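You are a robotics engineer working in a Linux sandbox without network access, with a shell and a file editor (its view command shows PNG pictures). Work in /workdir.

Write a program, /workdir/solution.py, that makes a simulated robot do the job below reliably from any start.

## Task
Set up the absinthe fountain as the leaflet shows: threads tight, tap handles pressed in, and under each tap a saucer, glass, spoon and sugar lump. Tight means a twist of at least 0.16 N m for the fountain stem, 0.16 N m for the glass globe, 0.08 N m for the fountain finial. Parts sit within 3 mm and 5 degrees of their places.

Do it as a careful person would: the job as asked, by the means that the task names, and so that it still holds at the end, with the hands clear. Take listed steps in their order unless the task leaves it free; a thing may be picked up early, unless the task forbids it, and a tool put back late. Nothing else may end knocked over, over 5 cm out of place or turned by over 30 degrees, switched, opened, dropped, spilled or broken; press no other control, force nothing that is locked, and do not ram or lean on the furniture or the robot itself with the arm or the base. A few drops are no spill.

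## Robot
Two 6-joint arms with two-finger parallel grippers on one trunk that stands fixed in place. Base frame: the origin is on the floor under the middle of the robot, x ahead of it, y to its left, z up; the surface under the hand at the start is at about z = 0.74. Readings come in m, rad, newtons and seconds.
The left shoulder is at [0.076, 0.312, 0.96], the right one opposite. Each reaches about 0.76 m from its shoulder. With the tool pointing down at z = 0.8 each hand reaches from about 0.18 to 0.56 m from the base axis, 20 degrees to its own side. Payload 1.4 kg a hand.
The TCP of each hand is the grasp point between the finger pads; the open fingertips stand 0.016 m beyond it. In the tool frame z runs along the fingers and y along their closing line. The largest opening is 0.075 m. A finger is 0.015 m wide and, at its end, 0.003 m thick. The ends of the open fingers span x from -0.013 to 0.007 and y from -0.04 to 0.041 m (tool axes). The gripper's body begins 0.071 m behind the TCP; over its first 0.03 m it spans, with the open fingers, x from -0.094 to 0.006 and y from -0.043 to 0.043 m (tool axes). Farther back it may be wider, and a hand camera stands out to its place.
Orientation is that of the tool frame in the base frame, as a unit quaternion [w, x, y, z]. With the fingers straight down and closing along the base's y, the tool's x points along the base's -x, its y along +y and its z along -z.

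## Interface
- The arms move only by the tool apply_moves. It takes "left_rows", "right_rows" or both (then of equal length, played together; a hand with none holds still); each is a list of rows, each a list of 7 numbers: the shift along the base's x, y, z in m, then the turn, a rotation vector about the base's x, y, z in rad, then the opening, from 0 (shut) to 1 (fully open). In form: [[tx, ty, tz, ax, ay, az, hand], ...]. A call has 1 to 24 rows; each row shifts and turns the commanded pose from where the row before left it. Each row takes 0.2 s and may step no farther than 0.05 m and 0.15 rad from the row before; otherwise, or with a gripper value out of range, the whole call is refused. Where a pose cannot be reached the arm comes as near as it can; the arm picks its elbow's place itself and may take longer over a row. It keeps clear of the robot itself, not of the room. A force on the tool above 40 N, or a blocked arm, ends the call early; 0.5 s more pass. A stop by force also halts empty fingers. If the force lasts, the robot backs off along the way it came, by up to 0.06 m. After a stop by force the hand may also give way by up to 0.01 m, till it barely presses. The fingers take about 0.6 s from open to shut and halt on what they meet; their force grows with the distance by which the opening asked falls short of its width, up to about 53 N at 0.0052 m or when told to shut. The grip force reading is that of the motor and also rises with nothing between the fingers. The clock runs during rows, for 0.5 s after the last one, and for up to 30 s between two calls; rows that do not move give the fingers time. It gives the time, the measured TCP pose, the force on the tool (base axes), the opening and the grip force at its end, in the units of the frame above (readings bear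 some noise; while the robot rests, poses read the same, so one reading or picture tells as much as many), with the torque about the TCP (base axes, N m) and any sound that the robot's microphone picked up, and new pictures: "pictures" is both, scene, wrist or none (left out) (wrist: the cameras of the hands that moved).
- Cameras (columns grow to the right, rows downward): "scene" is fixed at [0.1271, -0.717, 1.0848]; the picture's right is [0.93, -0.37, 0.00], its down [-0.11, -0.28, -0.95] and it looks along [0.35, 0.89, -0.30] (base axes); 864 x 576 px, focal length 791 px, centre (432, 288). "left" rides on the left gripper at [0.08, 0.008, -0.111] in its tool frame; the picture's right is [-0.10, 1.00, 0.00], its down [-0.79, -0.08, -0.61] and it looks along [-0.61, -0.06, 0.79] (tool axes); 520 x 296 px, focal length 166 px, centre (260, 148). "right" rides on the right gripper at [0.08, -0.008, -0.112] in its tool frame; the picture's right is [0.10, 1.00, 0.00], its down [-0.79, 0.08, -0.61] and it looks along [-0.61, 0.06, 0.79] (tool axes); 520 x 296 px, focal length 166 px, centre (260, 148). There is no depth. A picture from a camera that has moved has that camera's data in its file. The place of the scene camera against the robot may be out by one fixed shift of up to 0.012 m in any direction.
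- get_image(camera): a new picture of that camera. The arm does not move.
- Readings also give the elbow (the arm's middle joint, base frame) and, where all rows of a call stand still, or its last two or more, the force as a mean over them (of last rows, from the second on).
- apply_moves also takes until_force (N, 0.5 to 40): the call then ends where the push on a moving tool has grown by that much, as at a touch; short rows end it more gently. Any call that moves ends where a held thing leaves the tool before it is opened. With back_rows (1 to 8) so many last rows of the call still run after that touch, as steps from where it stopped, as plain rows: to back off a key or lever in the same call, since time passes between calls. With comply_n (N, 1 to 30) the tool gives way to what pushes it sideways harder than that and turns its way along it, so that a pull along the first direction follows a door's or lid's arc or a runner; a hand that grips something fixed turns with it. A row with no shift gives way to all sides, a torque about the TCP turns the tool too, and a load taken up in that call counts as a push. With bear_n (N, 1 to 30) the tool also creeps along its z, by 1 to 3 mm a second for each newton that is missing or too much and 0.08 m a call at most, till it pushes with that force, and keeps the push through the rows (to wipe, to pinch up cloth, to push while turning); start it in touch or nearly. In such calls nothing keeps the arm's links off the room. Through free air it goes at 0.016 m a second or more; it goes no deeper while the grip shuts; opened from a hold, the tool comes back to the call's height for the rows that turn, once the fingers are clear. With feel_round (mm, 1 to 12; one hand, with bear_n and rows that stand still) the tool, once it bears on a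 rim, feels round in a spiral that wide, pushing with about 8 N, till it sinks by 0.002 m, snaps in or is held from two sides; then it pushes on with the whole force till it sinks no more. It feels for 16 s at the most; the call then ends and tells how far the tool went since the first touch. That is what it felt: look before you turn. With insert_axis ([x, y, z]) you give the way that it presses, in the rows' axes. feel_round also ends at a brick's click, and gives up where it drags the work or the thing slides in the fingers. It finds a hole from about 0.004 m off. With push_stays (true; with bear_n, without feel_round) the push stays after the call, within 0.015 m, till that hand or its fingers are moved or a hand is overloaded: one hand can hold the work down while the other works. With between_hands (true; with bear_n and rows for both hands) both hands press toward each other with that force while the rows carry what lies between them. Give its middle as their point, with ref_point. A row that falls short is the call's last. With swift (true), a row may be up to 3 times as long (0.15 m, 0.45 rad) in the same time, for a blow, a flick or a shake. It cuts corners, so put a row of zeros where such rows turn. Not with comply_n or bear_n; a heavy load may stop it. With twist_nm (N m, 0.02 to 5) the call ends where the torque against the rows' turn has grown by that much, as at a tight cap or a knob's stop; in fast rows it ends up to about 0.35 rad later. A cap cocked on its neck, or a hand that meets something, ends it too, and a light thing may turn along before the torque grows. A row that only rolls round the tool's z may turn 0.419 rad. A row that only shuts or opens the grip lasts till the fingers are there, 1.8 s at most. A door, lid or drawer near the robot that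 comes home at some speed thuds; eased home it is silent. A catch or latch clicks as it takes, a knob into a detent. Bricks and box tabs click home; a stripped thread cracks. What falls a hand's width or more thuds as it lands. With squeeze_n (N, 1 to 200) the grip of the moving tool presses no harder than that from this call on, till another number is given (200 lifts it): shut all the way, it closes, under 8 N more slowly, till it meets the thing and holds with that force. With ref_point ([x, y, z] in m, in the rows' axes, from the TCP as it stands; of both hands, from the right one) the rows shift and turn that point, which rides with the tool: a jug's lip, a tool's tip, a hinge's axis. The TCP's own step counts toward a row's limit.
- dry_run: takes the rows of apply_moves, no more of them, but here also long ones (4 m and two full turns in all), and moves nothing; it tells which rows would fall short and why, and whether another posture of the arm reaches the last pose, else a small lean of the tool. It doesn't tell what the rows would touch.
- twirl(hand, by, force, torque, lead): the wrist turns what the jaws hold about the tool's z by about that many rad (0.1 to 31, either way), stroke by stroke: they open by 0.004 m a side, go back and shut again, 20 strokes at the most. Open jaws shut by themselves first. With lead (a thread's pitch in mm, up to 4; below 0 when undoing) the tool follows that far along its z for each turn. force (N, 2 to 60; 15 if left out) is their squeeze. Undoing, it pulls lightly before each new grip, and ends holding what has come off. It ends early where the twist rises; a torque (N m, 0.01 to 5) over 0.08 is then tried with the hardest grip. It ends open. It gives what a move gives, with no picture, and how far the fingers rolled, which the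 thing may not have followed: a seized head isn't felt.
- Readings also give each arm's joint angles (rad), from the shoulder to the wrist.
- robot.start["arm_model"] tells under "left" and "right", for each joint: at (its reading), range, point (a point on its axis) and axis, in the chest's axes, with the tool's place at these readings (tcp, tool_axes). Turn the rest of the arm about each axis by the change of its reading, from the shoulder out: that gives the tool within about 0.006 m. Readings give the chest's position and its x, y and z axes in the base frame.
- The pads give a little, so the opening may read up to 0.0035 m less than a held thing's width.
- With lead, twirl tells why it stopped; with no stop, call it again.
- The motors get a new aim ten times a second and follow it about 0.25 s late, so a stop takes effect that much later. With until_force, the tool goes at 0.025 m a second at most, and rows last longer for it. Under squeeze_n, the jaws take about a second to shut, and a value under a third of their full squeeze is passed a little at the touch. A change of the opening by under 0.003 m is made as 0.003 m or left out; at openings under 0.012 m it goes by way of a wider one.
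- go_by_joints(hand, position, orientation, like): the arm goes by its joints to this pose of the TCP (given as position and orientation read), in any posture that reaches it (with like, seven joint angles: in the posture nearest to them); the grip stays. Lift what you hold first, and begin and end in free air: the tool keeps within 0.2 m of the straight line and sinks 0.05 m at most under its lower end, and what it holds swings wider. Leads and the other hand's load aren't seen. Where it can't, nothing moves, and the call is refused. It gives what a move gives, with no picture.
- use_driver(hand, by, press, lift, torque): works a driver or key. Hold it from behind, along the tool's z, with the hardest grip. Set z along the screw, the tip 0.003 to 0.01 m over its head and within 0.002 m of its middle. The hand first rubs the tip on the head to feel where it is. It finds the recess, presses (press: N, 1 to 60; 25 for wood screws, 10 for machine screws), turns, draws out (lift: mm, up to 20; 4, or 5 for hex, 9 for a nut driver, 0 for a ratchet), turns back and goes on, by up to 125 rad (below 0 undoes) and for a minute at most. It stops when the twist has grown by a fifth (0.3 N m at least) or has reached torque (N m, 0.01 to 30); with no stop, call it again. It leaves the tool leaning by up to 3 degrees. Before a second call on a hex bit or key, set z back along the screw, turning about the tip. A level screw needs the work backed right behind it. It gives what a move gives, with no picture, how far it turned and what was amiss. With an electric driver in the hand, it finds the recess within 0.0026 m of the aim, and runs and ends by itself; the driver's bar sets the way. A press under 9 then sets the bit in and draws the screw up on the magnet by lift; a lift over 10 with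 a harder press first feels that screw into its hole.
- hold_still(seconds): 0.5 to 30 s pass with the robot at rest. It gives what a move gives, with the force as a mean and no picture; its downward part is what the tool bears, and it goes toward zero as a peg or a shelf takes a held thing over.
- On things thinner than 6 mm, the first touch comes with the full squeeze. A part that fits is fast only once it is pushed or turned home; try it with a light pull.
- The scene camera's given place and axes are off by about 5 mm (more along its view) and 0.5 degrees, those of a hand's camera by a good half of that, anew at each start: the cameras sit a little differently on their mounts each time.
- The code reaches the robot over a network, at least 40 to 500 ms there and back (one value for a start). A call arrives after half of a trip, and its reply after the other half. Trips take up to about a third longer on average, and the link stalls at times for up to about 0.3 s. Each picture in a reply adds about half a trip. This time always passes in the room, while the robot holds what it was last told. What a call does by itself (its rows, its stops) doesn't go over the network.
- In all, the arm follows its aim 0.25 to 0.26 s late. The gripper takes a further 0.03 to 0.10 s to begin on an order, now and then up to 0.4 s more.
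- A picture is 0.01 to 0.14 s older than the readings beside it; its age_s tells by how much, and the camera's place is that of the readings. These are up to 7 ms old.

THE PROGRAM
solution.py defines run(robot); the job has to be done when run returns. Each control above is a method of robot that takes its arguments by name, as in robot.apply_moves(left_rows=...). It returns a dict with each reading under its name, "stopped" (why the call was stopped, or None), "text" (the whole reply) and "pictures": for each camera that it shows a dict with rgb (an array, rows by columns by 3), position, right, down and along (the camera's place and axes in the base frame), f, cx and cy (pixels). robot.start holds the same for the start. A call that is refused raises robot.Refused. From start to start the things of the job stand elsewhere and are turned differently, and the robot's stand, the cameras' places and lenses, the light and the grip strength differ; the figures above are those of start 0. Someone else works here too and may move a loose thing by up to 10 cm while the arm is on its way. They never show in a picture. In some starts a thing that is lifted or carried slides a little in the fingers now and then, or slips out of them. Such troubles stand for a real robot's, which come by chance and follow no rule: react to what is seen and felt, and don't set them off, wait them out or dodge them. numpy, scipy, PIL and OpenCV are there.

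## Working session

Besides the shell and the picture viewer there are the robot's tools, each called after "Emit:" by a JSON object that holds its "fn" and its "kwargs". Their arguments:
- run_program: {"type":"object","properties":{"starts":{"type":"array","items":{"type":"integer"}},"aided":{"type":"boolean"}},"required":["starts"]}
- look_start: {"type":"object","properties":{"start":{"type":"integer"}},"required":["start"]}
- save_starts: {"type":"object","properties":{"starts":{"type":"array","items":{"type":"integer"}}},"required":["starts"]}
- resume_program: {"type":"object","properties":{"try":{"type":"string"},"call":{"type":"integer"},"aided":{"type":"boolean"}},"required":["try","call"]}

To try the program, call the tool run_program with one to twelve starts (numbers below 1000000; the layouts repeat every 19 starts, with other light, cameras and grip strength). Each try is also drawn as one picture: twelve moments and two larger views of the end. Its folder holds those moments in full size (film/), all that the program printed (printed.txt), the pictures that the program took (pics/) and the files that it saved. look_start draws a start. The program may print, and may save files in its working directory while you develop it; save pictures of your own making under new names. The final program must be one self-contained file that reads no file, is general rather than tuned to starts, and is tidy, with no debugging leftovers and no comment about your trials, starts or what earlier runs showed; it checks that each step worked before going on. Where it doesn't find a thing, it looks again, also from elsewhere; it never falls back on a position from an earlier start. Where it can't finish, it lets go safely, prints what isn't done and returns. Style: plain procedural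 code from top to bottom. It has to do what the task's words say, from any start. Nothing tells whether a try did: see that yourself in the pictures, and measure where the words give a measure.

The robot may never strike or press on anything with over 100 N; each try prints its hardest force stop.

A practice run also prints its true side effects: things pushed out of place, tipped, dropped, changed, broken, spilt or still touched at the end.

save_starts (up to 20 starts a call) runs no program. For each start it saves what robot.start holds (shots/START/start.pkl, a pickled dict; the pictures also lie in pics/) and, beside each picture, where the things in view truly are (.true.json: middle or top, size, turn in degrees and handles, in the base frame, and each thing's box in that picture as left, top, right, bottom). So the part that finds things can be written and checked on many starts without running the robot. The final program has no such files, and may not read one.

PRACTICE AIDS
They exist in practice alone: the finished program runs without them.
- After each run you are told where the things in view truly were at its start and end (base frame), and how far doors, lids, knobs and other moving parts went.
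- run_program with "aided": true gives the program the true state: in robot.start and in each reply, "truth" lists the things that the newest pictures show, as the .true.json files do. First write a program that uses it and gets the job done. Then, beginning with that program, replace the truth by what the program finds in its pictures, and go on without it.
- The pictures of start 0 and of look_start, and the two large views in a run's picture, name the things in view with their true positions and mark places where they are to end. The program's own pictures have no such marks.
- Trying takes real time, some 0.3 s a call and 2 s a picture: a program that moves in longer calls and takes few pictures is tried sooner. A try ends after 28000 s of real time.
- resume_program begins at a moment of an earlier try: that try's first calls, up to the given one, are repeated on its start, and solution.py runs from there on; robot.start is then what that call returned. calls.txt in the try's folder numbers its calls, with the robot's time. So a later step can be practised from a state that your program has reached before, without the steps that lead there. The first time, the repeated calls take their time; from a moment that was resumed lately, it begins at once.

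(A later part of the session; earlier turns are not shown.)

```bash
cd /workdir; cat src/calib.py src/sight.py src/survey.py
```

```text
CAMERA_AXES = [[-0.0976, 0.9952, 0.0], [-0.7868, -0.0772, -0.6123], [-0.6094, -0.0598, 0.7906]]
CAMERA_PLACE = (0.080, 0.0079, -0.1115)
USUAL_FLEX = rad([0.0, 0.042, 0.025, 0.32, 0.62, 0.35])


def nominal_mount(hand):
    s = SIDE[hand]
    u, _, vt = np.linalg.svd(np.array(CAMERA_AXES).T * [[s, 1, 1], [1, s, s], [s, 1, 1]])
    return pose(u @ vt, np.multiply(CAMERA_PLACE, (1, s, 1)))


def snap(hand):
    """A new picture of a hand's camera, with all that is needed to place it."""
    picture = S.robot.get_image(camera=hand)["pictures"][hand]
    view = Bag(hand=hand, rgb=np.asarray(picture["rgb"], np.uint8), f=picture["f"], read=read_joints(hand), gap=gap(hand),
               centre=np.array([picture["cx"], picture["cy"]]) - 0.5, torque=borne_torque(hand),
               time=S.now["clock"], gaps={h: gap(h) for h in HANDS}, facing=read_joints(other(hand)),
               facing_torque=borne_torque(other(hand)))
    place_view(view)
    prepare(view)
    S.views.append(view)
    return view


def place_view(view, play=0.0):
    view.q = view.read + S.offset[view.hand] + S.flex[view.hand] * view.torque + play
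    view.tool = fk(view.hand, view.q)
    view.pose = view.tool @ S.mount[view.hand]
    partner = other(view.hand)
    q = view.facing + S.offset[partner] + S.flex[partner] * view.facing_torque
    view.tools = {view.hand: view.tool, partner: fk(partner, q)}
    view.arm = np.c_[arm_balls(partner, q, 0), RADII][np.r_[:ARM_COUNT, -7:0]]


def project(view, points):
    """Pixels and depths of points in the base frame."""
    local = (points - view.pose[:3, 3]) @ view.pose[:3, :3]
    return local[..., :2] / np.maximum(local[..., 2:], 1e-3) * view.f + view.centre, local[..., 2]


def camera_rays(view, pixels):
    return unit(np.concatenate([(pixels - view.centre) / view.f, np.ones(np.shape(pixels)[:-1] + (1,))], -1))


def describe(view):
    grey = (255 * (cv2.cvtColor(view.rgb, cv2.COLOR_RGB2GRAY) / 255) ** 0.7).astype(np.uint8)
    sift = cv2.SIFT_create(900, contrastThreshold=0.015, enable_precise_upscale=True)
    spots, looks = sift.detectAndCompute(grey, cv2.erode(1 - view.mask, np.ones((9, 9))))
    view.spots = camera_rays(view, np.array([k.pt for k in spots]))
    view.sizes = np.array([k.size for k in spots])
    view.looks = np.sqrt(looks / looks.sum(1, keepdims=True))


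def match_views(views):
    """Pairs of like spots, as rows of view, spot, view, spot."""
    pairs = []
    for i, a in enumerate(views):
        for j, b in enumerate(views[:i]):
            likeness = a.looks @ b.looks.T
            best = likeness.argmax(1)
            top = np.partition(likeness, -2, 1)[:, -2:]
            ia = np.nonzero((1 - top[:, 1] < 0.62 * (1 - top[:, 0])) & (likeness.argmax(0)[best] == np.arange(len(best))))[0]
            pairs.append(np.c_[np.full(len(ia), i), ia, np.full(len(ia), j), best[ia]])
    return np.concatenate(pairs)


def ray_miss(a, b, base):
    return (np.cross(a, b) * base).sum(1) / np.sqrt((np.cross(base, a) ** 2 + np.cross(base, b) ** 2).sum(1) + 1e-7)


def calibrate(views, pairs, mount_terms=None):
    """Finds joint offsets, joint flex and camera mounts that make the rays of matched spots meet."""
    count = len(views)
    first = np.cumsum([0] + [len(v.spots) for v in views])
    spots, sizes = np.concatenate([v.spots for v in views]), np.concatenate([v.sizes for v in views])
    ia, ib = first[pairs[:, 0]] + pairs[:, 1], first[pairs[:, 2]] + pairs[:, 3]
    uses = np.bincount(np.r_[ia, ib])
    noise = (0.25 + 0.035 * (sizes[ia] + sizes[ib])) / views[0].f * np.sqrt(spots[ia, 2] * spots[ib, 2])
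    spread = np.r_[np.tile(np.r_[rad([2.0, 0.3, 0.3, 3, 3, 3]), 0.2 * USUAL_FLEX + 1e-6, [rad(0.3)] * 3, 0.003, 0.003, 0.005], 2),
                   np.tile(rad([0.04, 0.04, 0.05, 0.08, 0.08, 0.08]), count)]
    x = np.zeros(len(spread))
    for k, hand in enumerate(HANDS):
        change = inv(nominal_mount(hand)) @ S.mount[hand]
        x[18 * k:18 * k + 18] = np.r_[S.offset[hand], S.flex[hand] - USUAL_FLEX, rotvec(change[:3, :3]), change[:3, 3]]
    for tolerance in [40, 30, 20, 15, 10, 7, 5, 4, 3, 2, 2, 2, 2, 2, 0]:
        for k, hand in enumerate(HANDS):
            own = x[18 * k:18 * k + 18]
            S.offset[hand], S.flex[hand] = own[:6].copy(), USUAL_FLEX + own[6:12]
            S.mount[hand] = nominal_mount(hand) @ pose(rot(own[12:15]), own[15:])
        chain = np.zeros((count, 6, len(x)))
        for i, v in enumerate(views):
            place_view(v, x[36 + 6 * i:42 + 6 * i])
            J, k = jacobian(v.hand, v.q, v.pose[:3, 3]), 18 * HANDS.index(v.hand)
            chain[i, :, k:k + 18] = np.c_[J, J * v.torque, np.kron(np.eye(2), v.pose[:3, :3])]
            chain[i, :, 36 + 6 * i:42 + 6 * i] = J
        poses = np.array([v.pose for v in views])
        a = np.einsum("nij,nj->ni", poses[pairs[:, 0], :3, :3], spots[ia])
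        b = np.einsum("nij,nj->ni", poses[pairs[:, 2], :3, :3], spots[ib])
        base = poses[pairs[:, 0], :3, 3] - poses[pairs[:, 2], :3, 3]
        miss = ray_miss(a, b, base)
        if tolerance == 0:
            break
        shifts = np.stack([ray_miss(a, b, base + 1e-6 * e) - miss for e in np.eye(3)], 1) * 1e6
        turns_a = np.stack([ray_miss(a + 1e-6 * np.cross(e, a), b, base) - miss for e in np.eye(3)], 1) * 1e6
        turns_b = -turns_a - np.cross(base, shifts)
        weight = 1 / (1 + (miss / noise / tolerance) ** 2) / noise / np.sqrt((uses[ia] + uses[ib]) / 2) / max(1, tolerance / 6)
        columns = np.c_[6 * pairs[:, :1] + np.arange(6), 6 * pairs[:, 2:3] + np.arange(6)]
        J = sparse.csr_matrix(((np.c_[turns_a, shifts, turns_b, -shifts] * weight[:, None]).ravel(), columns.ravel(),
                               12 * np.arange(len(miss) + 1)), shape=(len(miss), 6 * count))
        chain = chain.reshape(6 * count, -1)
        H = chain.T @ (J.T @ J).toarray() @ chain + np.diag(spread ** -2.0)
        g = chain.T @ (J.T @ (miss * weight)) + x / spread ** 2
        for k, hand in enumerate(HANDS):
            if mount_terms:
                span = slice(18 * k + 12, 18 * k + 18)
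                information, measured = mount_terms[hand]
                H[span, span] += information
                g[span] += information @ (x[span] - measured)
        x -= np.linalg.solve(H, g)
    S.calibration = Bag(x=x, doubt=np.linalg.inv(H)[:36, :36])
    return np.abs(miss) < 2.5 * noise
THIRDS = np.full(3, 1 / 3, np.float32)


def ramp(x, low, high):
    return np.clip((x - low) / (high - low), 0, 1)


def lookup(image, pixels):
    pixels = np.float32(pixels)
    return cv2.remap(image, pixels[..., 0], pixels[..., 1], cv2.INTER_LINEAR, borderMode=cv2.BORDER_REPLICATE)


def tints(view, rgb):
    """Warmth and yellow-green of colours, whatever their brightness and the camera's cast."""
    red, green, blue = (rgb[..., k] * view.balance[k] for k in range(3))
    total = red + green + blue + 30
    return (red - blue) / total, (green - (red + blue) / 2) / total, total / 3 - 10


def likeness(view, rgb, material):
    """How well colours suit a material, from 0 to 1."""
    warm, green, light = tints(view, rgb)
    if material == GOLD:
        return np.maximum(ramp(warm, 0.08, 0.2) * ramp(green, -0.002, 0.025), ramp(light, 190, 220) * ramp(green, 0.008, 0.025))
    if material == WOOD:
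        return ramp(warm, 0.07, 0.14) * ramp(green, 0.025, 0.005) * ramp(green, -0.1, -0.06)
    if material == RED:
        return ramp(green, -0.06, -0.12) * ramp(warm, 0.08, 0.18)
    if material == BLUE:
        return ramp(warm, -0.08, -0.18)
    if material == BLACK:
        return ramp(light, 0.8 * view.level, 0.5 * view.level)
    return ramp(light, 1.2 * view.level, 1.8 * view.level) * ramp(np.abs(warm), 0.14, 0.08)


def prepare(view):
    """Measures a picture's colour cast, the brightness of its greys and its grain."""
    rgb = np.float32(view.rgb[::3, ::3]).reshape(-1, 3)
    light = rgb.mean(1)
    grey = rgb[(np.ptp(rgb, axis=1) < 0.35 * light) & (light > 25) & (light < 235)]
    ratio = np.median(grey / grey.mean(1, keepdims=True), 0) if len(grey) > 100 else np.ones(3)
    view.mask, view.balance = hand_mask(view), np.float32(1 / ratio)
    view.level = float(np.clip(np.percentile(light, 45), 45, 110))
    view.grain = float(np.median(np.abs(np.diff(np.float32(view.rgb[::4, :, 1]), 2, axis=1)))) / 1.65 + 0.5


def place_in(view, thing):
    return thing.pose if thing.hand is None else view.tools[thing.hand] @ thing.in_hand


def behind_hand(view, points):
    return lookup(view.mask, project(view, np.atleast_2d(points))[0][None])[0] > 0


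def screens_before(view, centre, size, skip=()):
    """The pieces of the hands and the known things that may hide something round a point."""
    way = view.pose[:3, 3] - centre
    items = [(t.shape, place_in(view, t), 0.0006) for t in S.things.values() if t.name not in skip and t.since <= view.time]
    items += [(form, view.tools[hand] @ place, -0.0008) for hand in HANDS for form, place in hand_parts(view.gaps[hand])]
    screens = [screen for item in items for screen in opaque(*item)]
    frames, boxes = np.array([frame for _, frame, _ in screens]), np.array([piece.box for piece, _, _ in screens])
    share = np.linspace(0, 0.95, 20)[:, None]
    line = carry(inv(frames), centre + share * way)
    away = norm(np.maximum(np.maximum(boxes[:, :1] - line, line - boxes[:, 1:]), 0), axis=-1)
    return [screen for screen, near in zip(screens, (away < (1 - share.T) * size + norm(way) / 40).any(1)) if near]


def behind_arm(view, points):
    balls, rays = view.arm[:, :3] - view.pose[:3, 3], points - view.pose[:3, 3]
    along, length = balls @ rays.T, rays ** 2 @ np.ones(3)
    nearest = np.clip(along / length, 0, 1)
    return (nearest * (nearest * length - 2 * along) < (view.arm[:, 3] ** 2 - balls ** 2 @ np.ones(3))[:, None]).any(0)


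def in_picture(view, pixels, depth, border=3):
    return (depth > 0.02) & (np.abs(pixels[..., 0] - view.centre[0]) < view.centre[0] - border) & (
        np.abs(pixels[..., 1] - view.centre[1]) < view.centre[1] - border)


def edges_in(view, form, place, screens=(), most=200):
    """The edges of a shape that a picture should show."""
    points, normals, materials, outline = contour(form, place, view.pose[:3, 3])
    pixels, depth = project(view, points)
    kept = np.nonzero(in_picture(view, pixels, depth))[0]
    spacing = 1.6
    kept = kept[thinned(pixels[kept], spacing)]
    if len(kept) > 1.5 * most:
        kept = kept[thinned(pixels[kept], spacing * len(kept) / most / 1.2)]
    kept = kept[~blocked(opaque(form, place) + list(screens), points[kept], view.pose[:3, 3]) & ~behind_arm(view, points[kept])]
    across = unit((normals[kept] @ view.pose[:3, :3])[:, :2])
    return Bag(points=points[kept], normals=normals[kept], pixels=pixels[kept], depth=depth[kept], across=across,
               materials=materials[kept], outline=outline[kept])


def edge_profiles(view, edges, reach):
    """How strongly the picture shows each edge at offsets across it, in half pixels from -reach to reach."""
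    offsets = np.arange(-2 * reach - 3, 2 * reach + 4) / 2
    line = edges.pixels[:, None] + offsets[:, None] * edges.across[:, None]
    along = edges.across[:, None, ::-1] * (0.9, -0.9)
    image = view.rgb
    left, middle, right = (np.float32(lookup(image, line + k * along)) for k in (-1, 0, 1))
    colours = (left + middle + right) / 3
    step = colours[:, 4:-2] - colours[:, 2:-4]
    change = np.sqrt(np.maximum(3 * step ** 2 @ THIRDS - 2 * (step @ THIRDS) ** 2, 0))
    sideways = np.sqrt((right - left)[:, 3:-3] ** 2 @ THIRDS) / 1.8
    floor = view.grain + 0.045 * (colours[:, 3:-3] @ THIRDS + 20)
    strength = change ** 2 / (change ** 2 + floor ** 2 + 2 * sideways ** 2)
    cue = np.full(strength.shape, 0.3)
    for material in (GOLD, WOOD, RED, BLUE, WHITE):
        rows = (edges.materials == material) & edges.outline
        if rows.any():
            like = likeness(view, colours[rows], material)
            cue[rows] = np.clip(like[:, :-6] - like[:, 6:], -0.4, 1)
    return strength * (0.45 + 0.55 * cue), change


def peaks_of(strength, change):
    """Keeps the strengths only where the change is at its steepest, and tells the offsets of those places."""
    before, here, after = change[:, :-2], change[:, 1:-1], change[:, 2:]
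    shift = np.clip((after - before) / np.maximum(2 * (2 * here - before - after), 1e-6), -0.5, 0.5)
    offsets = (np.arange(here.shape[1]) - (here.shape[1] - 1) / 2 + shift) / 2
    return strength[:, 1:-1] * ((here >= before) & (here > after)) * np.sqrt(np.sqrt(here / (here.max(1, keepdims=True) + 1e-6))), offsets


def edge_slopes(view, edges, place):
    """Pixels that each edge moves across itself for a turn about, and a shift along, the shape's own axes."""
    R = view.pose[:3, :3]
    pull = np.c_[edges.across, -((edges.pixels - view.centre) / view.f * edges.across).sum(1)] @ R.T * (view.f / edges.depth)[:, None]
    return np.c_[np.cross(edges.points - place[:3, 3], pull) @ place[:3, :3], pull @ place[:3, :3]]


def fit(form, start, views, spread, skip=(), hand=None, ranges=(0.004, 0.002, 0.001, 0.0005, 0.0003)):
    """Fits a shape's place to the edges in pictures.

    The place is in the base frame, or in a hand's tool frame. Spread is the covariance of the start,
    as a turn and a shift in the shape's own axes.
    """
    place, prior = start.copy(), np.linalg.inv(spread)
    frames = [np.eye(4) if hand is None else view.tools[hand] for view in views]
    screens = [screens_before(view, carry(frame @ start, form.centre), form.size + 0.01, skip) for view, frame in zip(views, frames)]
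    for width in ranges:
        moved = inv(start) @ place
        H, g = prior.copy(), -prior @ np.r_[rotvec(moved[:3, :3]), moved[:3, 3]]
        support, counts = [], []
        for view, frame, before in zip(views, frames, screens):
            seen = frame @ place
            edges = edges_in(view, form, seen, before)
            counts.append(len(edges.points))
            support.append(0.0)
            if len(edges.points) < 8:
                continue
            scale = view.f / np.median(edges.depth)
            sigma = np.hypot(width * scale, 0.7)
            strength, offsets = peaks_of(*edge_profiles(view, edges, int(min(2.2 * sigma + 2, 24))))
            weights = strength * np.exp(-0.5 * (offsets / sigma) ** 2)
            best = np.arange(len(weights)), weights.argmax(1)
            weight, miss = weights[best] ** 2 / (weights.sum(1) + 0.05), offsets[best]
            support[-1] = (strength * np.exp(-0.5 * (offsets / np.hypot(0.8, 0.0005 * scale)) ** 2)).max(1).mean()
            J = np.c_[edge_slopes(view, edges, seen), edges.across]
            weight = weight / (0.3 + 0.15 * sigma + 0.0002 * scale) ** 2 / max(3, len(weight) / 25)
            shaky = 0.15 if hand == view.hand else np.hypot(0.3, 0.0005 * scale)
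            A, b = J.T @ (J * weight[:, None]) + np.diag([0] * 6 + [shaky ** -2] * 2), J.T @ (weight * miss)
            share = A[:6, 6:] @ np.linalg.inv(A[6:, 6:])
            H, g = H + A[:6, :6] - share @ A[6:, :6], g + b[:6] - share @ b[6:]
        step = np.linalg.solve(H, g)
        place = place @ pose(rot(step[:3]), step[3:])
    support, counts = np.array(support), np.array(counts)
    weights = np.sqrt(np.minimum(counts, 100)) * (counts >= 8)
    return Bag(place=place, spread=np.linalg.inv(H), support=float(support @ weights / (weights.sum() + 1e-9)), each=support, counts=counts)


def doubt(place, shift, lift, tilt, turn, up=EZ):
    """A covariance in a shape's own axes, from spreads (m, rad) across and about the upright."""
    axis = place[:3, :3].T @ up
    along = np.outer(axis, axis)
    result = np.zeros((6, 6))
    result[:3, :3] = turn ** 2 * along + tilt ** 2 * (np.eye(3) - along)
    result[3:, 3:] = lift ** 2 * along + shift ** 2 * (np.eye(3) - along)
    return result
TABLE_Z = 0.74
SURVEY = {
    "left": [(0.32, 0.40, 0.93, 10, 100, 10), (0.34, 0.50, 0.95, -50, 90, -40), (0.42, 0.61, 0.95, -30, 50, -30),
             (0.40, 0.68, 0.94, 30, 70, 20), (0.45, 0.58, 0.94, 40, 60, -20), (0.32, 0.58, 1.15, 10, 50, 60),
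             (0.38, 0.56, 0.93, -10, 40, -10), (0.30, 0.49, 0.93, -10, 55, -70), (0.45, 0.30, 0.93, 30, 45, -40),
             (0.45, 0.33, 0.93, -60, 90, 50), (0.45, 0.11, 0.93, -60, 45, 20), (0.35, 0.11, 0.93, 0, 65, -10),
             (0.35, 0.19, 1.15, 0, 50, 50), (0.36, 0.15, 0.93, 40, 35, 70), (0.42, 0.10, 0.93, -60, 90, -50)],
    "right": [(0.34, -0.35, 0.95, 90, 85, 60), (0.40, -0.38, 0.93, 60, 40, 20), (0.45, -0.28, 0.93, 70, 95, -50),
              (0.41, -0.01, 1.15, 50, 55, -100), (0.39, 0.11, 0.93, 60, 75, -70), (0.43, 0.15, 1.05, 20, 35, -50),
              (0.38, 0.10, 0.93, 60, 40, -100), (0.40, -0.02, 0.93, 40, 70, 20), (0.29, 0.01, 0.95, -40, 90, -30),
              (0.37, 0.11, 0.93, 50, 75, 50), (0.36, -0.03, 0.95, 10, 45, 70), (0.40, -0.20, 0.93, 50, 40, 60),
              (0.46, -0.10, 0.93, 0, 62, 0), (0.46, -0.26, 0.93, 0, 62, 0), (0.33, -0.22, 0.93, 0, 85, 0)]}


def rest_joints(hand):
    return solve(hand, pose(aim(rad(35) * SIDE[hand], rad(75)), (0.27, 0.47 * SIDE[hand], 1.03)))[0]


def park(hand):
    if np.abs(joints(hand) - rest_joints(hand)).max() > 0.1:
        travel(hand, rest_joints(hand))


def begin(robot):
    S.robot, S.now, S.things, S.views = robot, robot.start, {}, []
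    for hand in HANDS:
        S.offset[hand], S.flex[hand], S.mount[hand] = np.zeros(6), USUAL_FLEX.copy(), nominal_mount(hand)
        S.held[hand], S.sag[hand], S.gap[hand], S.aim[hand] = None, np.zeros(6), gap(hand), fk(hand, read_joints(hand))
    add_thing("table", shape(block((150, -1500, 0), (1500, 1500, 1000 * TABLE_Z), GREY)), np.eye(4))
    add_thing("unknown", shape(block((200, -1500, 700), (1500, 1500, 885), GREY), block((560, -1500, 700), (1500, 1500, 1020), GREY)), np.eye(4))


def survey():
    """Looks over the table from many sides and calibrates both arms from those pictures."""
    park("right")
    for hand in HANDS:
        for k, (x, y, z, *angles) in enumerate(SURVEY[hand]):
            S.gap[hand] = MAX_GAP * (k % 2)
            travel(hand, solve(hand, pose(aim(*rad(angles)), (x, y, z)))[0], 1.05, 0.012)
            send(hand, [aimed(hand)] * 2)
            describe(snap(hand))
        park(hand)
    S.pairs = match_views(S.views)
    S.pairs = S.pairs[calibrate(S.views, S.pairs)]
```

```bash
cd /workdir; cat src/plan.py src/grip.py
```

```text
FINGER_LAYERS = [(14.5, -9, 3), (10.5, -12, 4), (6, -16, 5), (0.5, -21, 6.5), (-6, -27, 8.5), (-14, -35, 11),
                 (-24, -44, 14), (-36, -58, 18), (-50, -90, 24), (-62, -94, 24)]
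FINGER_BALLS = np.array([(x, thick / 2, z, thick / 2) for z, back, thick in FINGER_LAYERS
                         for x in np.linspace(6 - thick / 2, back + thick / 2, 5 if z > -45 else 7)]) / 1000
PALM_BALLS = np.array([(x, y, -82, 17) for x in (-9, -32, -56, -79) for y in (-32, -11, 11, 32)]
                      + [(-44, 0, z, 35) for z in (-110, -135, -160)] + [(-82, 0, -105, 19)]
                      + [(x, 0, -120, 10) for x in (-4, 10, 24, 38, 52, 66)]) / 1000
ARM_BALLS = [(1, [(0, 0, z, 0.045) for z in (0.08, 0.14, 0.2)] + [(0, 0, UPPER, 0.058)]),
             (2, [(x, 0, FORE_Z, 0.043) for x in (0.05, 0.1, 0.15, 0.2)] + [(FORE_X, 0, FORE_Z, 0.047)]),
             (3, [(0.035, 0, 0.02, 0.044), (WRIST, 0, 0.058, 0.047), (WRIST, 0, 0.005, 0.046)])]
ARM_COUNT = sum(len(balls) for _, balls in ARM_BALLS)
HAND_RADII = np.r_[FINGER_BALLS[:, 3], FINGER_BALLS[:, 3], PALM_BALLS[:, 3], 0.023]
RADII = np.r_[[ball[3] for _, balls in ARM_BALLS for ball in balls], HAND_RADII]
JOINT_REACH = np.array([0.55, 0.6, 0.45, 0.28, 0.2, 0.13])


def hand_balls(hand, opening):
    """The middles of balls that fill the gripper and its camera, in the tool frame."""
    finger = FINGER_BALLS[:, :3] + np.multiply.outer(opening, EY / 2)[..., None, :]
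    body = np.r_[PALM_BALLS[:, :3], [(0.088, 0.008 * SIDE[hand], -0.121)]]
    return np.concatenate([finger, finger * (1, -1, 1), np.broadcast_to(body, finger.shape[:-2] + body.shape)], -2)


def arm_balls(hand, q, opening):
    frames = links(hand, q)
    return np.concatenate([carry(frames[k], np.array(b)[:, :3]) for k, b in ARM_BALLS] + [carry(frames[5], hand_balls(hand, opening))], -2)


def other(hand):
    return HANDS[hand == "left"]


def world_pose(thing):
    return thing.pose if thing.hand is None else tool(thing.hand) @ thing.in_hand


def room_for(points, radii, skip=(), cap=0.03):
    """Least distance from each row of balls to the things in the room."""
    flat, sizes = points.reshape(-1, 3), np.broadcast_to(radii, points.shape[:-1]).ravel()
    least = np.full(len(flat), cap)
    low, high = flat.T - sizes - cap, flat.T + sizes + cap
    lowest, highest = low.min(1), high.max(1)
    for name, thing in S.things.items():
        if name in skip:
            continue
        corners = carry(thing.pose, thing.shape.corners)
        a, b = corners.min(0), corners.max(0)
        if (a < highest).all() and (b > lowest).all():
            near = np.nonzero((low[2] < b[2]) & (high[1] > a[1]) & (low[1] < b[1]) & (high[0] > a[0]) & (low[0] < b[0]) & (high[2] > a[2]))[0]
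            local = (flat[near] - thing.pose[:3, 3]) @ thing.pose[:3, :3]
            least[near] = np.minimum(least[near], pieces_distance(thing.shape.pieces, local) - sizes[near])
    return least.reshape(points.shape[:-1]).min(-1)


def room_between(points, radii, others):
    """Least distance from each row of balls to the balls of the other arm."""
    flat = points.reshape(-1, 3)
    least = np.full(len(flat), np.inf)
    near = np.nonzero(((flat > others.min(0) - 0.15) & (flat < others.max(0) + 0.15)).all(1))[0]
    for some in np.array_split(near, len(near) // 8000 + 1):
        square = (flat[some] ** 2).sum(1) + (others ** 2).sum(1)[:, None] - 2 * others @ flat[some].T
        least[some] = (np.sqrt(np.maximum(square, 0)) - RADII[:, None]).min(0)
    return (least.reshape(points.shape[:-1]) - radii).min(-1)


def clearance(hand, q, opening=None, skip=(), load=True, partner=True):
    """Room left round an arm and what it holds, for each row of true joint angles."""
    q, held = np.atleast_2d(q), S.held[hand]
    points = arm_balls(hand, q, S.gap[hand] if opening is None else opening)
    skip = tuple(skip) + ((held.name,) if held else ())
    x, y, z = np.moveaxis(points[:, ARM_COUNT:], -1, 0)
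    body = np.minimum(np.hypot(x - 0.06, y - 0.3 * SIDE[hand]) - 0.05, x - np.where(z < 0.87, 0.14, 0.09))
    result = np.minimum(room_for(points, RADII, skip), (body - HAND_RADII).min(1))
    cargo = carry(fk(hand, q) @ held.in_hand, held.shape.skin) if held and load else None
    if cargo is not None:
        result = np.minimum(result, np.minimum(room_for(cargo, 0.0, skip), cargo[..., 0].min(1) - 0.14))
    if partner:
        others = arm_balls(other(hand), joints(other(hand)), S.gap[other(hand)])
        result = np.minimum(result, room_between(points, RADII, others))
        if cargo is not None:
            result = np.minimum(result, room_between(cargo[:, ::3], 0.002, others))
    return result


def within_limits(q):
    return np.minimum(q - Q_LOW, Q_HIGH - q).min(-1) - 0.03


def laden_room(hand, q, form, places):
    """The room that is left when a load makes the arm sag: an arm too far off its command counts as blocked."""
    told = told_joints(hand, q, weight_torque(hand, q, form, places))
    return np.minimum(within_limits(told), 12 * (MAX_LAG - norm(fk(hand, told)[..., :3, 3] - fk(hand, q)[..., :3, 3], axis=-1)))


def solve(hand, T):
    """True joint angles for true tool poses, with the room that the limits leave (below 0: out of reach)."""
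    q, inside = ik(hand, T)
    stretch = np.where(inside < np.minimum(q - Q_LOW, Q_HIGH - q).min(-1), inside, 1.0)
    room = np.minimum(within_limits(q - S.offset[hand]), np.minimum(stretch, q[..., 2] - 0.36))
    held = S.held[hand]
    return q, np.minimum(room, laden_room(hand, q, held.shape, T @ held.in_hand)) if held else room


def between(a, b, step=0.012):
    return np.linspace(a, b, int(np.abs(b - a) @ JOINT_REACH / step) + 2)


def route(hand, goal, margin=0.02, skip=()):
    """A path of joint angles from where the arm is to the goal that keeps clear of everything known."""
    start = joints(hand)
    ends = fk(hand, np.array([start, goal]))[:, :3, 3]
    tight = np.minimum(clearance(hand, [start, goal], skip=skip) - 0.002, margin)

    def free(a, b):
        line = between(a, b)
        for q in (line[len(line) // 8::4], line):
            away = norm(fk(hand, q)[:, None, :3, 3] - ends, axis=-1) + 0.05 * np.abs(q[:, None] - [start, goal]).max(-1)
            if (clearance(hand, q, skip=skip) < np.minimum((tight + 0.15 * away).min(1), margin)).any():
                return False
        return True

    if free(start, goal):
        return np.array([goal])
    trees = [[(start, None)], [(goal, None)]]
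    for turn in range(500):
        grown, facing = trees[turn % 2], trees[1 - turn % 2]
        seed = grown[rng.integers(len(grown))][0] if turn % 4 < 2 or turn < 12 else (start + goal) / 2
        T = fk(hand, seed)
        scatter = rng.choice([0.3, 1.0, 2.0])
        shift = rng.normal(size=3) * 0.03 * scatter + rng.uniform(0, 0.1) * EZ - rng.uniform(0, 0.08) * T[:3, 2]
        q, inside = solve(hand, pose(rot(rng.normal(size=3) * 0.15 * scatter) @ T[:3, :3], T[:3, 3] + shift))
        if inside < 0 or clearance(hand, q, skip=skip)[0] < min(tight.min() + 0.003, margin):
            continue
        nearest = min(grown, key=lambda node: np.abs(node[0] - q) @ JOINT_REACH)
        if not free(nearest[0], q):
            continue
        grown.append((q, nearest))
        for link in sorted(facing, key=lambda node: np.abs(node[0] - q) @ JOINT_REACH)[:2]:
            if free(q, link[0]):
                halves = [[], []]
                for half, node in zip(halves, (grown[-1], link) if turn % 2 == 0 else (link, grown[-1])):
                    while node:
                        half.append(node[0])
                        node = node[1]
                path = halves[0][::-1] + halves[1]
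                for i in range(len(path) - 2, 0, -1):
                    if free(path[i - 1], path[i + 1]):
                        del path[i]
                return np.array(path[1:])
    raise Trouble(f"no clear way for the {hand} arm")


def travel(hand, goal, speed=1.0, margin=0.02, skip=()):
    """Moves by a clear route to true joint angles."""
    path, S.sag[hand] = route(hand, goal, margin, skip), np.zeros(6)
    stopped = follow(hand, path, speed)
    if stopped and norm(tool(hand)[:3, 3] - fk(hand, goal)[:3, 3]) > 0.02:
        raise Trouble(f"the {hand} arm was held up: {stopped}")


def shifted(T, shifts):
    return pose(T[:3, :3], T[:3, 3] + shifts)


def way_out(hand, T, opening, loaded=False, skip=()):
    """The best short straight way by which the tool, or what it holds, gets clear from a tight place.

    It gives the shifts along that way and a cost, or None.
    """
    back = -T[:3, 2]
    ways = [unit(back + k * up()) * length for k in (0, 0.5, 1.5, 50) for length in (0.03, 0.055)]
    ways += [unit(back + k * T[:3, 0]) * 0.04 for k in (-0.7, 0.7)]
    if loaded:
        ways = ways[2:8] + [length * (axis_turn(2, a) @ unit((1, 0, rise))) for a in np.arange(12) * np.pi / 6
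                            for rise, length in ((0.08, 0.06), (0.3, 0.1), (1, 0.06))]
    share = np.array([0.06, 0.15, 0.3, 0.45, 0.6, 0.8, 1])
    shifts = np.array(ways)[:, None] * share[:, None] + loaded * 0.002 * up()
    first = clearance(hand, solve(hand, T)[0], opening, skip, partner=False)[0]
    q, reach = solve(hand, shifted(T, shifts))
    for some in np.split(np.arange(len(ways)), [6] if loaded else []):
        some = some[reach[some].min(1) > 0]
        if len(some):
            room = clearance(hand, q[some].reshape(-1, 6), opening, skip, partner=False).reshape(len(some), -1)
            cost = 60 * (0.02 - np.minimum(room[:, -1], 0.02)) + 100 * (0.008 - np.minimum(room, 0.008)).mean(1) + 3 * norm(shifts[some, -1], axis=1)
            cost[(room.min(1) < min(first - 0.001, 0.002)) | (room[:, -1] < 0.006)] = np.inf
            if cost.min() < (1.0 if loaded and some[0] < 6 else np.inf):
                return Bag(shifts=shifts[some[cost.argmin()]], cost=cost.min())
    return None


def add_thing(name, form, place):
    S.things[name] = Bag(name=name, kind=name.rstrip(" 12"), shape=form, pose=place, hand=None, in_hand=None, grip=None, since=0.0,
                         done=False)
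    return S.things[name]


def hand_mask(view):
    """Where the hand hides the room in its own camera's picture."""
    mask = np.zeros(view.rgb.shape[:2], np.uint8)
    pixels, depth = project(view, carry(view.tool, hand_balls(view.hand, view.gap)[:-7]))
    for (u, v), d, r in zip(pixels, depth, HAND_RADII):
        cv2.circle(mask, (int(u), int(v)), int((r + 0.002) / d * view.f * 1.1), 1, -1)
    return mask
def across(low, high, width, cost=0.0):
    """A hold across a round part's axis, between two heights."""
    return (0, 0, low), (0, 0, high), EY, width, cost


HOLDS = {
    "stem": [across(34, 46, 18.2, 0.3), across(80, 100, 30.4), across(105, 150, 22, 0.5), across(155, 183, 17), across(204, 206, 28.8)],
    "bar": [((0, 0, 10), (0, 0, 12), (np.sin(a), np.cos(a), 0), 35.6, 0.0) for a in rad([-35, -20, 0, 20, 35])]
           + [((28, 0, 9.2), (45, 0, 9.2), (0, np.cos(a), np.sin(a)), 9.8, 1.5) for a in rad([-30, 0, 30])],
    "washer": [across(1.5, 1.5, 31.8)],
    "globe": [across(1, 4, 50), across(133, 138, 65.6)],
    "handle": [((0, 0, 24), (0, 0, 29), EX, 22.4, 0.0), ((0, 0, 26), (0, 0, 29), EY, 5.4, 0.0)],
    "guard": [across(106, 110, 13.4), across(106, 110, 13.4), across(60, 90, 5.8, 0.3)],
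    "lid": [across(33, 34, 4.4)],
    "crowned lid": [across(44, 47, 21.6)],
    "finial": [across(16, 19, 21.6)],
    "saucer": [((0, 46, 14.5), (0, 48, 15.9), (0, -0.575, 0.818), 3.0, 0.0)],
    "glass": [across(48, 52, 41.2), across(14, 19, 12, 0.3), across(84, 100, 59, 0.6), across(116, 121, 66.5, 1.2)],
    "spoon": [((-62, 0, 1), (-50, 0, 1), EY, 10.2, 0.0), ((-22, 0, 1), (-14, 0, 1), EY, 42, 0.5)],
    "sugar": [((0, 0, 9), (0, 0, 12), EY, 15.6, 0.0)],
}
SPARES = {"saucer": (3.3, 4), "guard": (4, 6), "lid": (4, 6), "sugar": (4, 6)}
PAD = np.array([(x, 0, z) for z in (16, 13, 10, 7, 4, 0, -4, -9, -15, -22, -29) for x in np.linspace(6, -9 - 0.7 * (16 - z), 7)]) / 1000
CORNER_BALLS = [0, 4, 47, 53, 54, 58, 101, 107, -1]


def grips_of(thing, count=2400):
    """Many ways to hold a kind of thing: tool poses in its frame, with widths, openings and costs."""
    kind = thing.kind
    if kind not in S.grips:
        choice = rng.integers(len(HOLDS[kind]), size=count)
        low, high, closing, width, cost = (np.array(column, float)[choice] for column in zip(*HOLDS[kind]))
        contact, closing = (low + rng.uniform(size=(count, 1)) * (high - low)) / 1000, unit(closing) * rng.choice([-1, 1], (count, 1))
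        R = tool_frame(np.cross(closing, rng.normal(size=(count, 3))), closing)
        depth = rng.choice([0.013, 0.012, 0.01, 0.008, 0.005, 0.001, -0.003], count)
        aside = np.where(rng.uniform(size=count) < 0.3, 0.001, 0.25 * depth - 0.005)
        frames = pose(R, contact - R[..., 0] * aside[:, None] - R[..., 2] * depth[:, None])
        width, spare = width / 1000, rng.choice(SPARES.get(kind, (5, 7, 11)), count) / 1000

        def room(points):
            return pieces_distance(thing.shape.pieces, carry(frames, points).reshape(-1, 3)).reshape(count, -1)

        bite = room(np.concatenate([PAD + np.outer(side * width / 2, EY)[:, None] for side in (-1, 1)], 1)).min(1)
        width, opening = width - 2 * bite, np.minimum(width - 2 * bite + 2 * spare, MAX_GAP)
        free = (room(hand_balls("left", opening)) - HAND_RADII).min(1)
        kept = (np.abs(bite) < (0.003 if kind in ("stem", "glass") else 0.0012)) & (free > (0.001 if kind in SPARES else 0.003))
        cost = cost + 1.2 * ramp(depth, 0.007, 0.014) ** 2 + 0.3 * ramp(depth, 0.002, -0.004) + 0.8 * ramp(free, 0.009, 0.003) + 0.8 * (aside > 0)
        S.grips[kind] = Bag(frames=frames[kept], contact=contact[kept], width=width[kept], opening=opening[kept], cost=cost[kept])
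    return S.grips[kind]


def grip_number(grips, k):
    return Bag(frame=grips.frames[k], contact=grips.contact[k], width=grips.width[k], opening=grips.opening[k])


def like_places(form, place, count=24):
    """The places at which a thing looks the same as at this one."""
    count = form.folds or count
    return place @ pose(axis_turn(2, np.arange(count) * 2 * np.pi / count))


def site(form, place, entry=None, skip=(), turn=0.0, slack=((0, 0),), count=24):
    """Where a thing is or is to go.

    It comes straight down from the height of the entry, may touch the things in skip and has then to be turned clockwise.
    Slack lists tilts about the level and heights at which it may be let go instead, each with a cost.
    """
    places, costs = [], []
    for (tilt, lift), like in product(slack, like_places(form, place, count)):
        places.append(shifted(like, lift * up()) @ turn_about(form.centre, tilt * EX))
        costs.append(6 * abs(tilt) + 100 * lift)
    checks = [pose(p=(entry or 0.02) * up())] + [turn_about(place[:3, 3], -turn * up())] * (turn > 0)
    return Bag(places=np.array(places), costs=np.array(costs), checks=checks, entry=entry, skip=skip, turn=turn)


def strain(form, places, contact, closing):
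    """The cost of the turning load that a thing's weight puts on a grip."""
    moment = 9.81 * form.mass * np.cross(form.weight_at - contact, places[..., 2, :3])
    return 5 * np.abs((moment * closing).sum(-1)) + 2 * norm(moment, axis=-1)


def posture_cost(q, reach):
    return 1.5 * ramp(reach, 0.25, 0) ** 2 + 0.15 * (q[..., 4] - np.pi / 2) ** 2 + 0.08 * q[..., 5] ** 2


def hold_costs(hand, thing, where, allowed=None, most=1200):
    """For each grip of a thing, the least cost of holding it so at a site, and at which of the site's places."""
    grips = grips_of(thing)
    allowed = np.arange(len(grips.cost)) if allowed is None else allowed
    costs = np.full((len(where.places), len(grips.cost)), np.inf)
    T = where.places[:, None] @ grips.frames[allowed]
    q, reach = solve(hand, T)
    p, g = np.nonzero(reach > 0)
    T, q, reach, g = T[p, g], q[p, g], reach[p, g], allowed[g]
    for check in where.checks:
        reach = np.minimum(reach, solve(hand, check @ T)[1])
    lowest = carry(inv(S.table) @ T, hand_balls(hand, grips.opening[g])[:, CORNER_BALLS])[..., 2] - HAND_RADII[CORNER_BALLS]
    cost = where.costs[p] + grips.cost[g] / 2 + strain(thing.shape, where.places[p], grips.contact[g], grips.frames[g, :3, 1])
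    kept = np.nonzero((lowest.min(1) > 0.001) & (reach > 0))[0]
    kept = kept[np.argsort((cost + posture_cost(q, reach))[kept] + rng.exponential(1.0, len(kept)))[:most]]
    if len(kept):
        p, g, q = p[kept], g[kept], q[kept]
        reach = np.minimum(reach[kept], laden_room(hand, q, thing.shape, where.places[p]))
        room = clearance(hand, q, grips.opening[g], (thing.name,), load=False, partner=False)
        costs[p, g] = np.where((room > 0.0005) & (reach > 0), cost[kept] + posture_cost(q, reach) + 1.5 * ramp(room, 0.008, 0.001) ** 2, np.inf)
    return costs.min(0), where.places[costs.argmin(0)]


def passage(hand, thing, place, grip, where):
    """How the empty hand gets to a thing at a place, and how the thing gets away from there; or None."""
    T, kept = place @ grip.frame, (thing.pose, thing.in_hand, S.held[hand])
    thing.pose, S.held[hand] = place, None
    empty = way_out(hand, T, grip.opening)
    thing.in_hand, S.held[hand] = inv(grip.frame), thing
    loaded = None
    if empty and where.entry is None:
        loaded = way_out(hand, T, grip.width, True, where.skip)
    elif empty:
        shifts = np.outer(np.linspace(0, where.entry, int(where.entry / 0.008) + 2)[1:], up())
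        turned = [turn_about(place[:3, 3], -share * where.turn * up()) @ shifted(T, shifts[0]) for share in (0.3, 0.6, 1)]
        q, reach = solve(hand, np.concatenate([shifted(T, shifts), turned]))
        room = min(clearance(hand, q, grip.width, load=False, partner=False).min(),
                   clearance(hand, q, grip.width, where.skip, partner=False).min())
        loaded = Bag(shifts=shifts, cost=posture_cost(q, reach).max() / 2) if reach.min() > 0 and room > 0.0005 else None
    thing.pose, thing.in_hand, S.held[hand] = kept
    return Bag(place=place, empty=empty.shifts, loaded=loaded.shifts, cost=empty.cost + loaded.cost) if loaded else None


def best_move(hand, thing, here, source, there, target, tries=14):
    """The best grip that works at two sites, given the hold costs of both."""
    grips, total, best = grips_of(thing), source[0] + target[0], None
    for _ in range(tries):
        k = total.argmin()
        if total[k] >= (best.cost - 1.2 if best else np.inf):
            break
        grip = grip_number(grips, k)
        start = passage(hand, thing, source[1][k], grip, here)
        end = start and passage(hand, thing, target[1][k], grip, there)
        if end and (not best or total[k] + start.cost + end.cost < best.cost):
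            best = Bag(hand=hand, grip=grip, start=start, end=end, site=there, cost=total[k] + start.cost + end.cost)
        total = total + 0.5 * (norm(source[1][:, :3] @ grips.frames - source[1][k, :3] @ grip.frame, axis=(1, 2)) < 0.25)
        total[k] = np.inf
    return best


def free_spots(thing, count=2000):
    """Places on the table, or in a recess of the plinth, where a thing could be put down."""
    form, plinth = thing.shape, S.things["plinth"]
    rests = np.array([pose(p=-carry(rest, form.links[:, 0])[:, 2].min() * EZ) @ rest for rest in form.rests])
    x, y = (rng.uniform(-1, 1, (count, 2)) * TABLE_HALF).T
    places = on_table(x, y, rng.uniform(-np.pi, np.pi, count), rests[rng.integers(len(rests), size=count)])
    points = carry(places, form.skin[::len(form.skin) // 60 + 1])
    local = carry(inv(S.table), points)
    inside = ((np.abs(local[..., :2]) < TABLE_HALF - 0.03).all(-1) | (local[..., 2] > 0.012)).all(1) & (local[..., 0].max(1) < TABLE_HALF[0] - 0.04)
    places = places[inside][room_for(points[inside], 0.0, (thing.name, "room")) > 0.018]
    recesses = plinth.pose @ np.array([at(x, 0, 17) for x in (-117.5, 117.5) if thing.kind in ("globe", "stem", "glass", "guard", "crowned lid")]).reshape(-1, 4, 4)
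    return [r for r in recesses if room_for(carry(r, form.skin), 0.0, (thing.name, "room", "plinth")) > 0.018] + list(places)


def likely_grips(costs, count=60):
    return np.argsort(costs + rng.exponential(0.5, len(costs)))[:min(count, np.isfinite(costs).sum())]


def plan_move(thing, goal, hands=HANDS):
    """The next move that brings a thing to its goal: straight there, or to a free spot from which it gets on better."""
    here = site(thing.shape, thing.pose)
    sources = {hand: hold_costs(hand, thing, here) for hand in HANDS}
    targets = {hand: hold_costs(hand, thing, goal) for hand in hands} if goal else {}
    moves = [best_move(hand, thing, here, sources[hand], goal, targets[hand]) for hand in targets]
    best = min(filter(None, moves), key=lambda move: move.cost, default=None)
    limit = best.cost if best else np.inf
    if limit < 8:
        return best
    first = {hand: likely_grips(costs) for hand, (costs, _) in sources.items()}
    last = {hand: likely_grips(costs) for hand, (costs, _) in targets.items()}
    stops = []
    for spot in free_spots(thing)[:140]:
        there = site(thing.shape, spot, 0.03, ("room", "plinth"), count=16)
        brought = [(hand, hold_costs(hand, thing, there, first[hand], 30)) for hand in HANDS if len(first[hand])]
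        cost, hand, brought = min([((held[0] + sources[hand][0]).min(), hand, held) for hand, held in brought] + [(np.inf, "", None)])
        if cost < np.inf:
            onward = [(taker, hold_costs(taker, thing, there, last[taker], 30)) for taker in last if len(last[taker])]
            rest, taker, taken = min([((held[0] + targets[taker][0]).min(), taker, held) for taker, held in onward] + [(np.inf, "", None)])
            aside = norm(carry(spot, thing.shape.centre) - middle(S.things["plinth"]))
            stops.append(Bag(site=there, hand=hand, brought=brought, taker=taker, taken=taken,
                             cost=cost + min(rest, 12 + (20 * aside + (spot[2, 2] < 0.9) if goal else -5 * aside))))
    for stop in sorted(stops, key=lambda stop: stop.cost)[:14]:
        if 0.6 * stop.cost + 3 < limit:
            move = best_move(stop.hand, thing, here, sources[stop.hand], stop.site, stop.brought, 6)
            onward = move and stop.taken and best_move(stop.taker, thing, stop.site, stop.taken, goal, targets[stop.taker], 5)
            cost = 0.6 * (move.cost + (onward.cost if onward else stop.cost + 12)) + 1.5 if move else np.inf
            if cost < limit:
                best, limit = move, cost
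    return best
```

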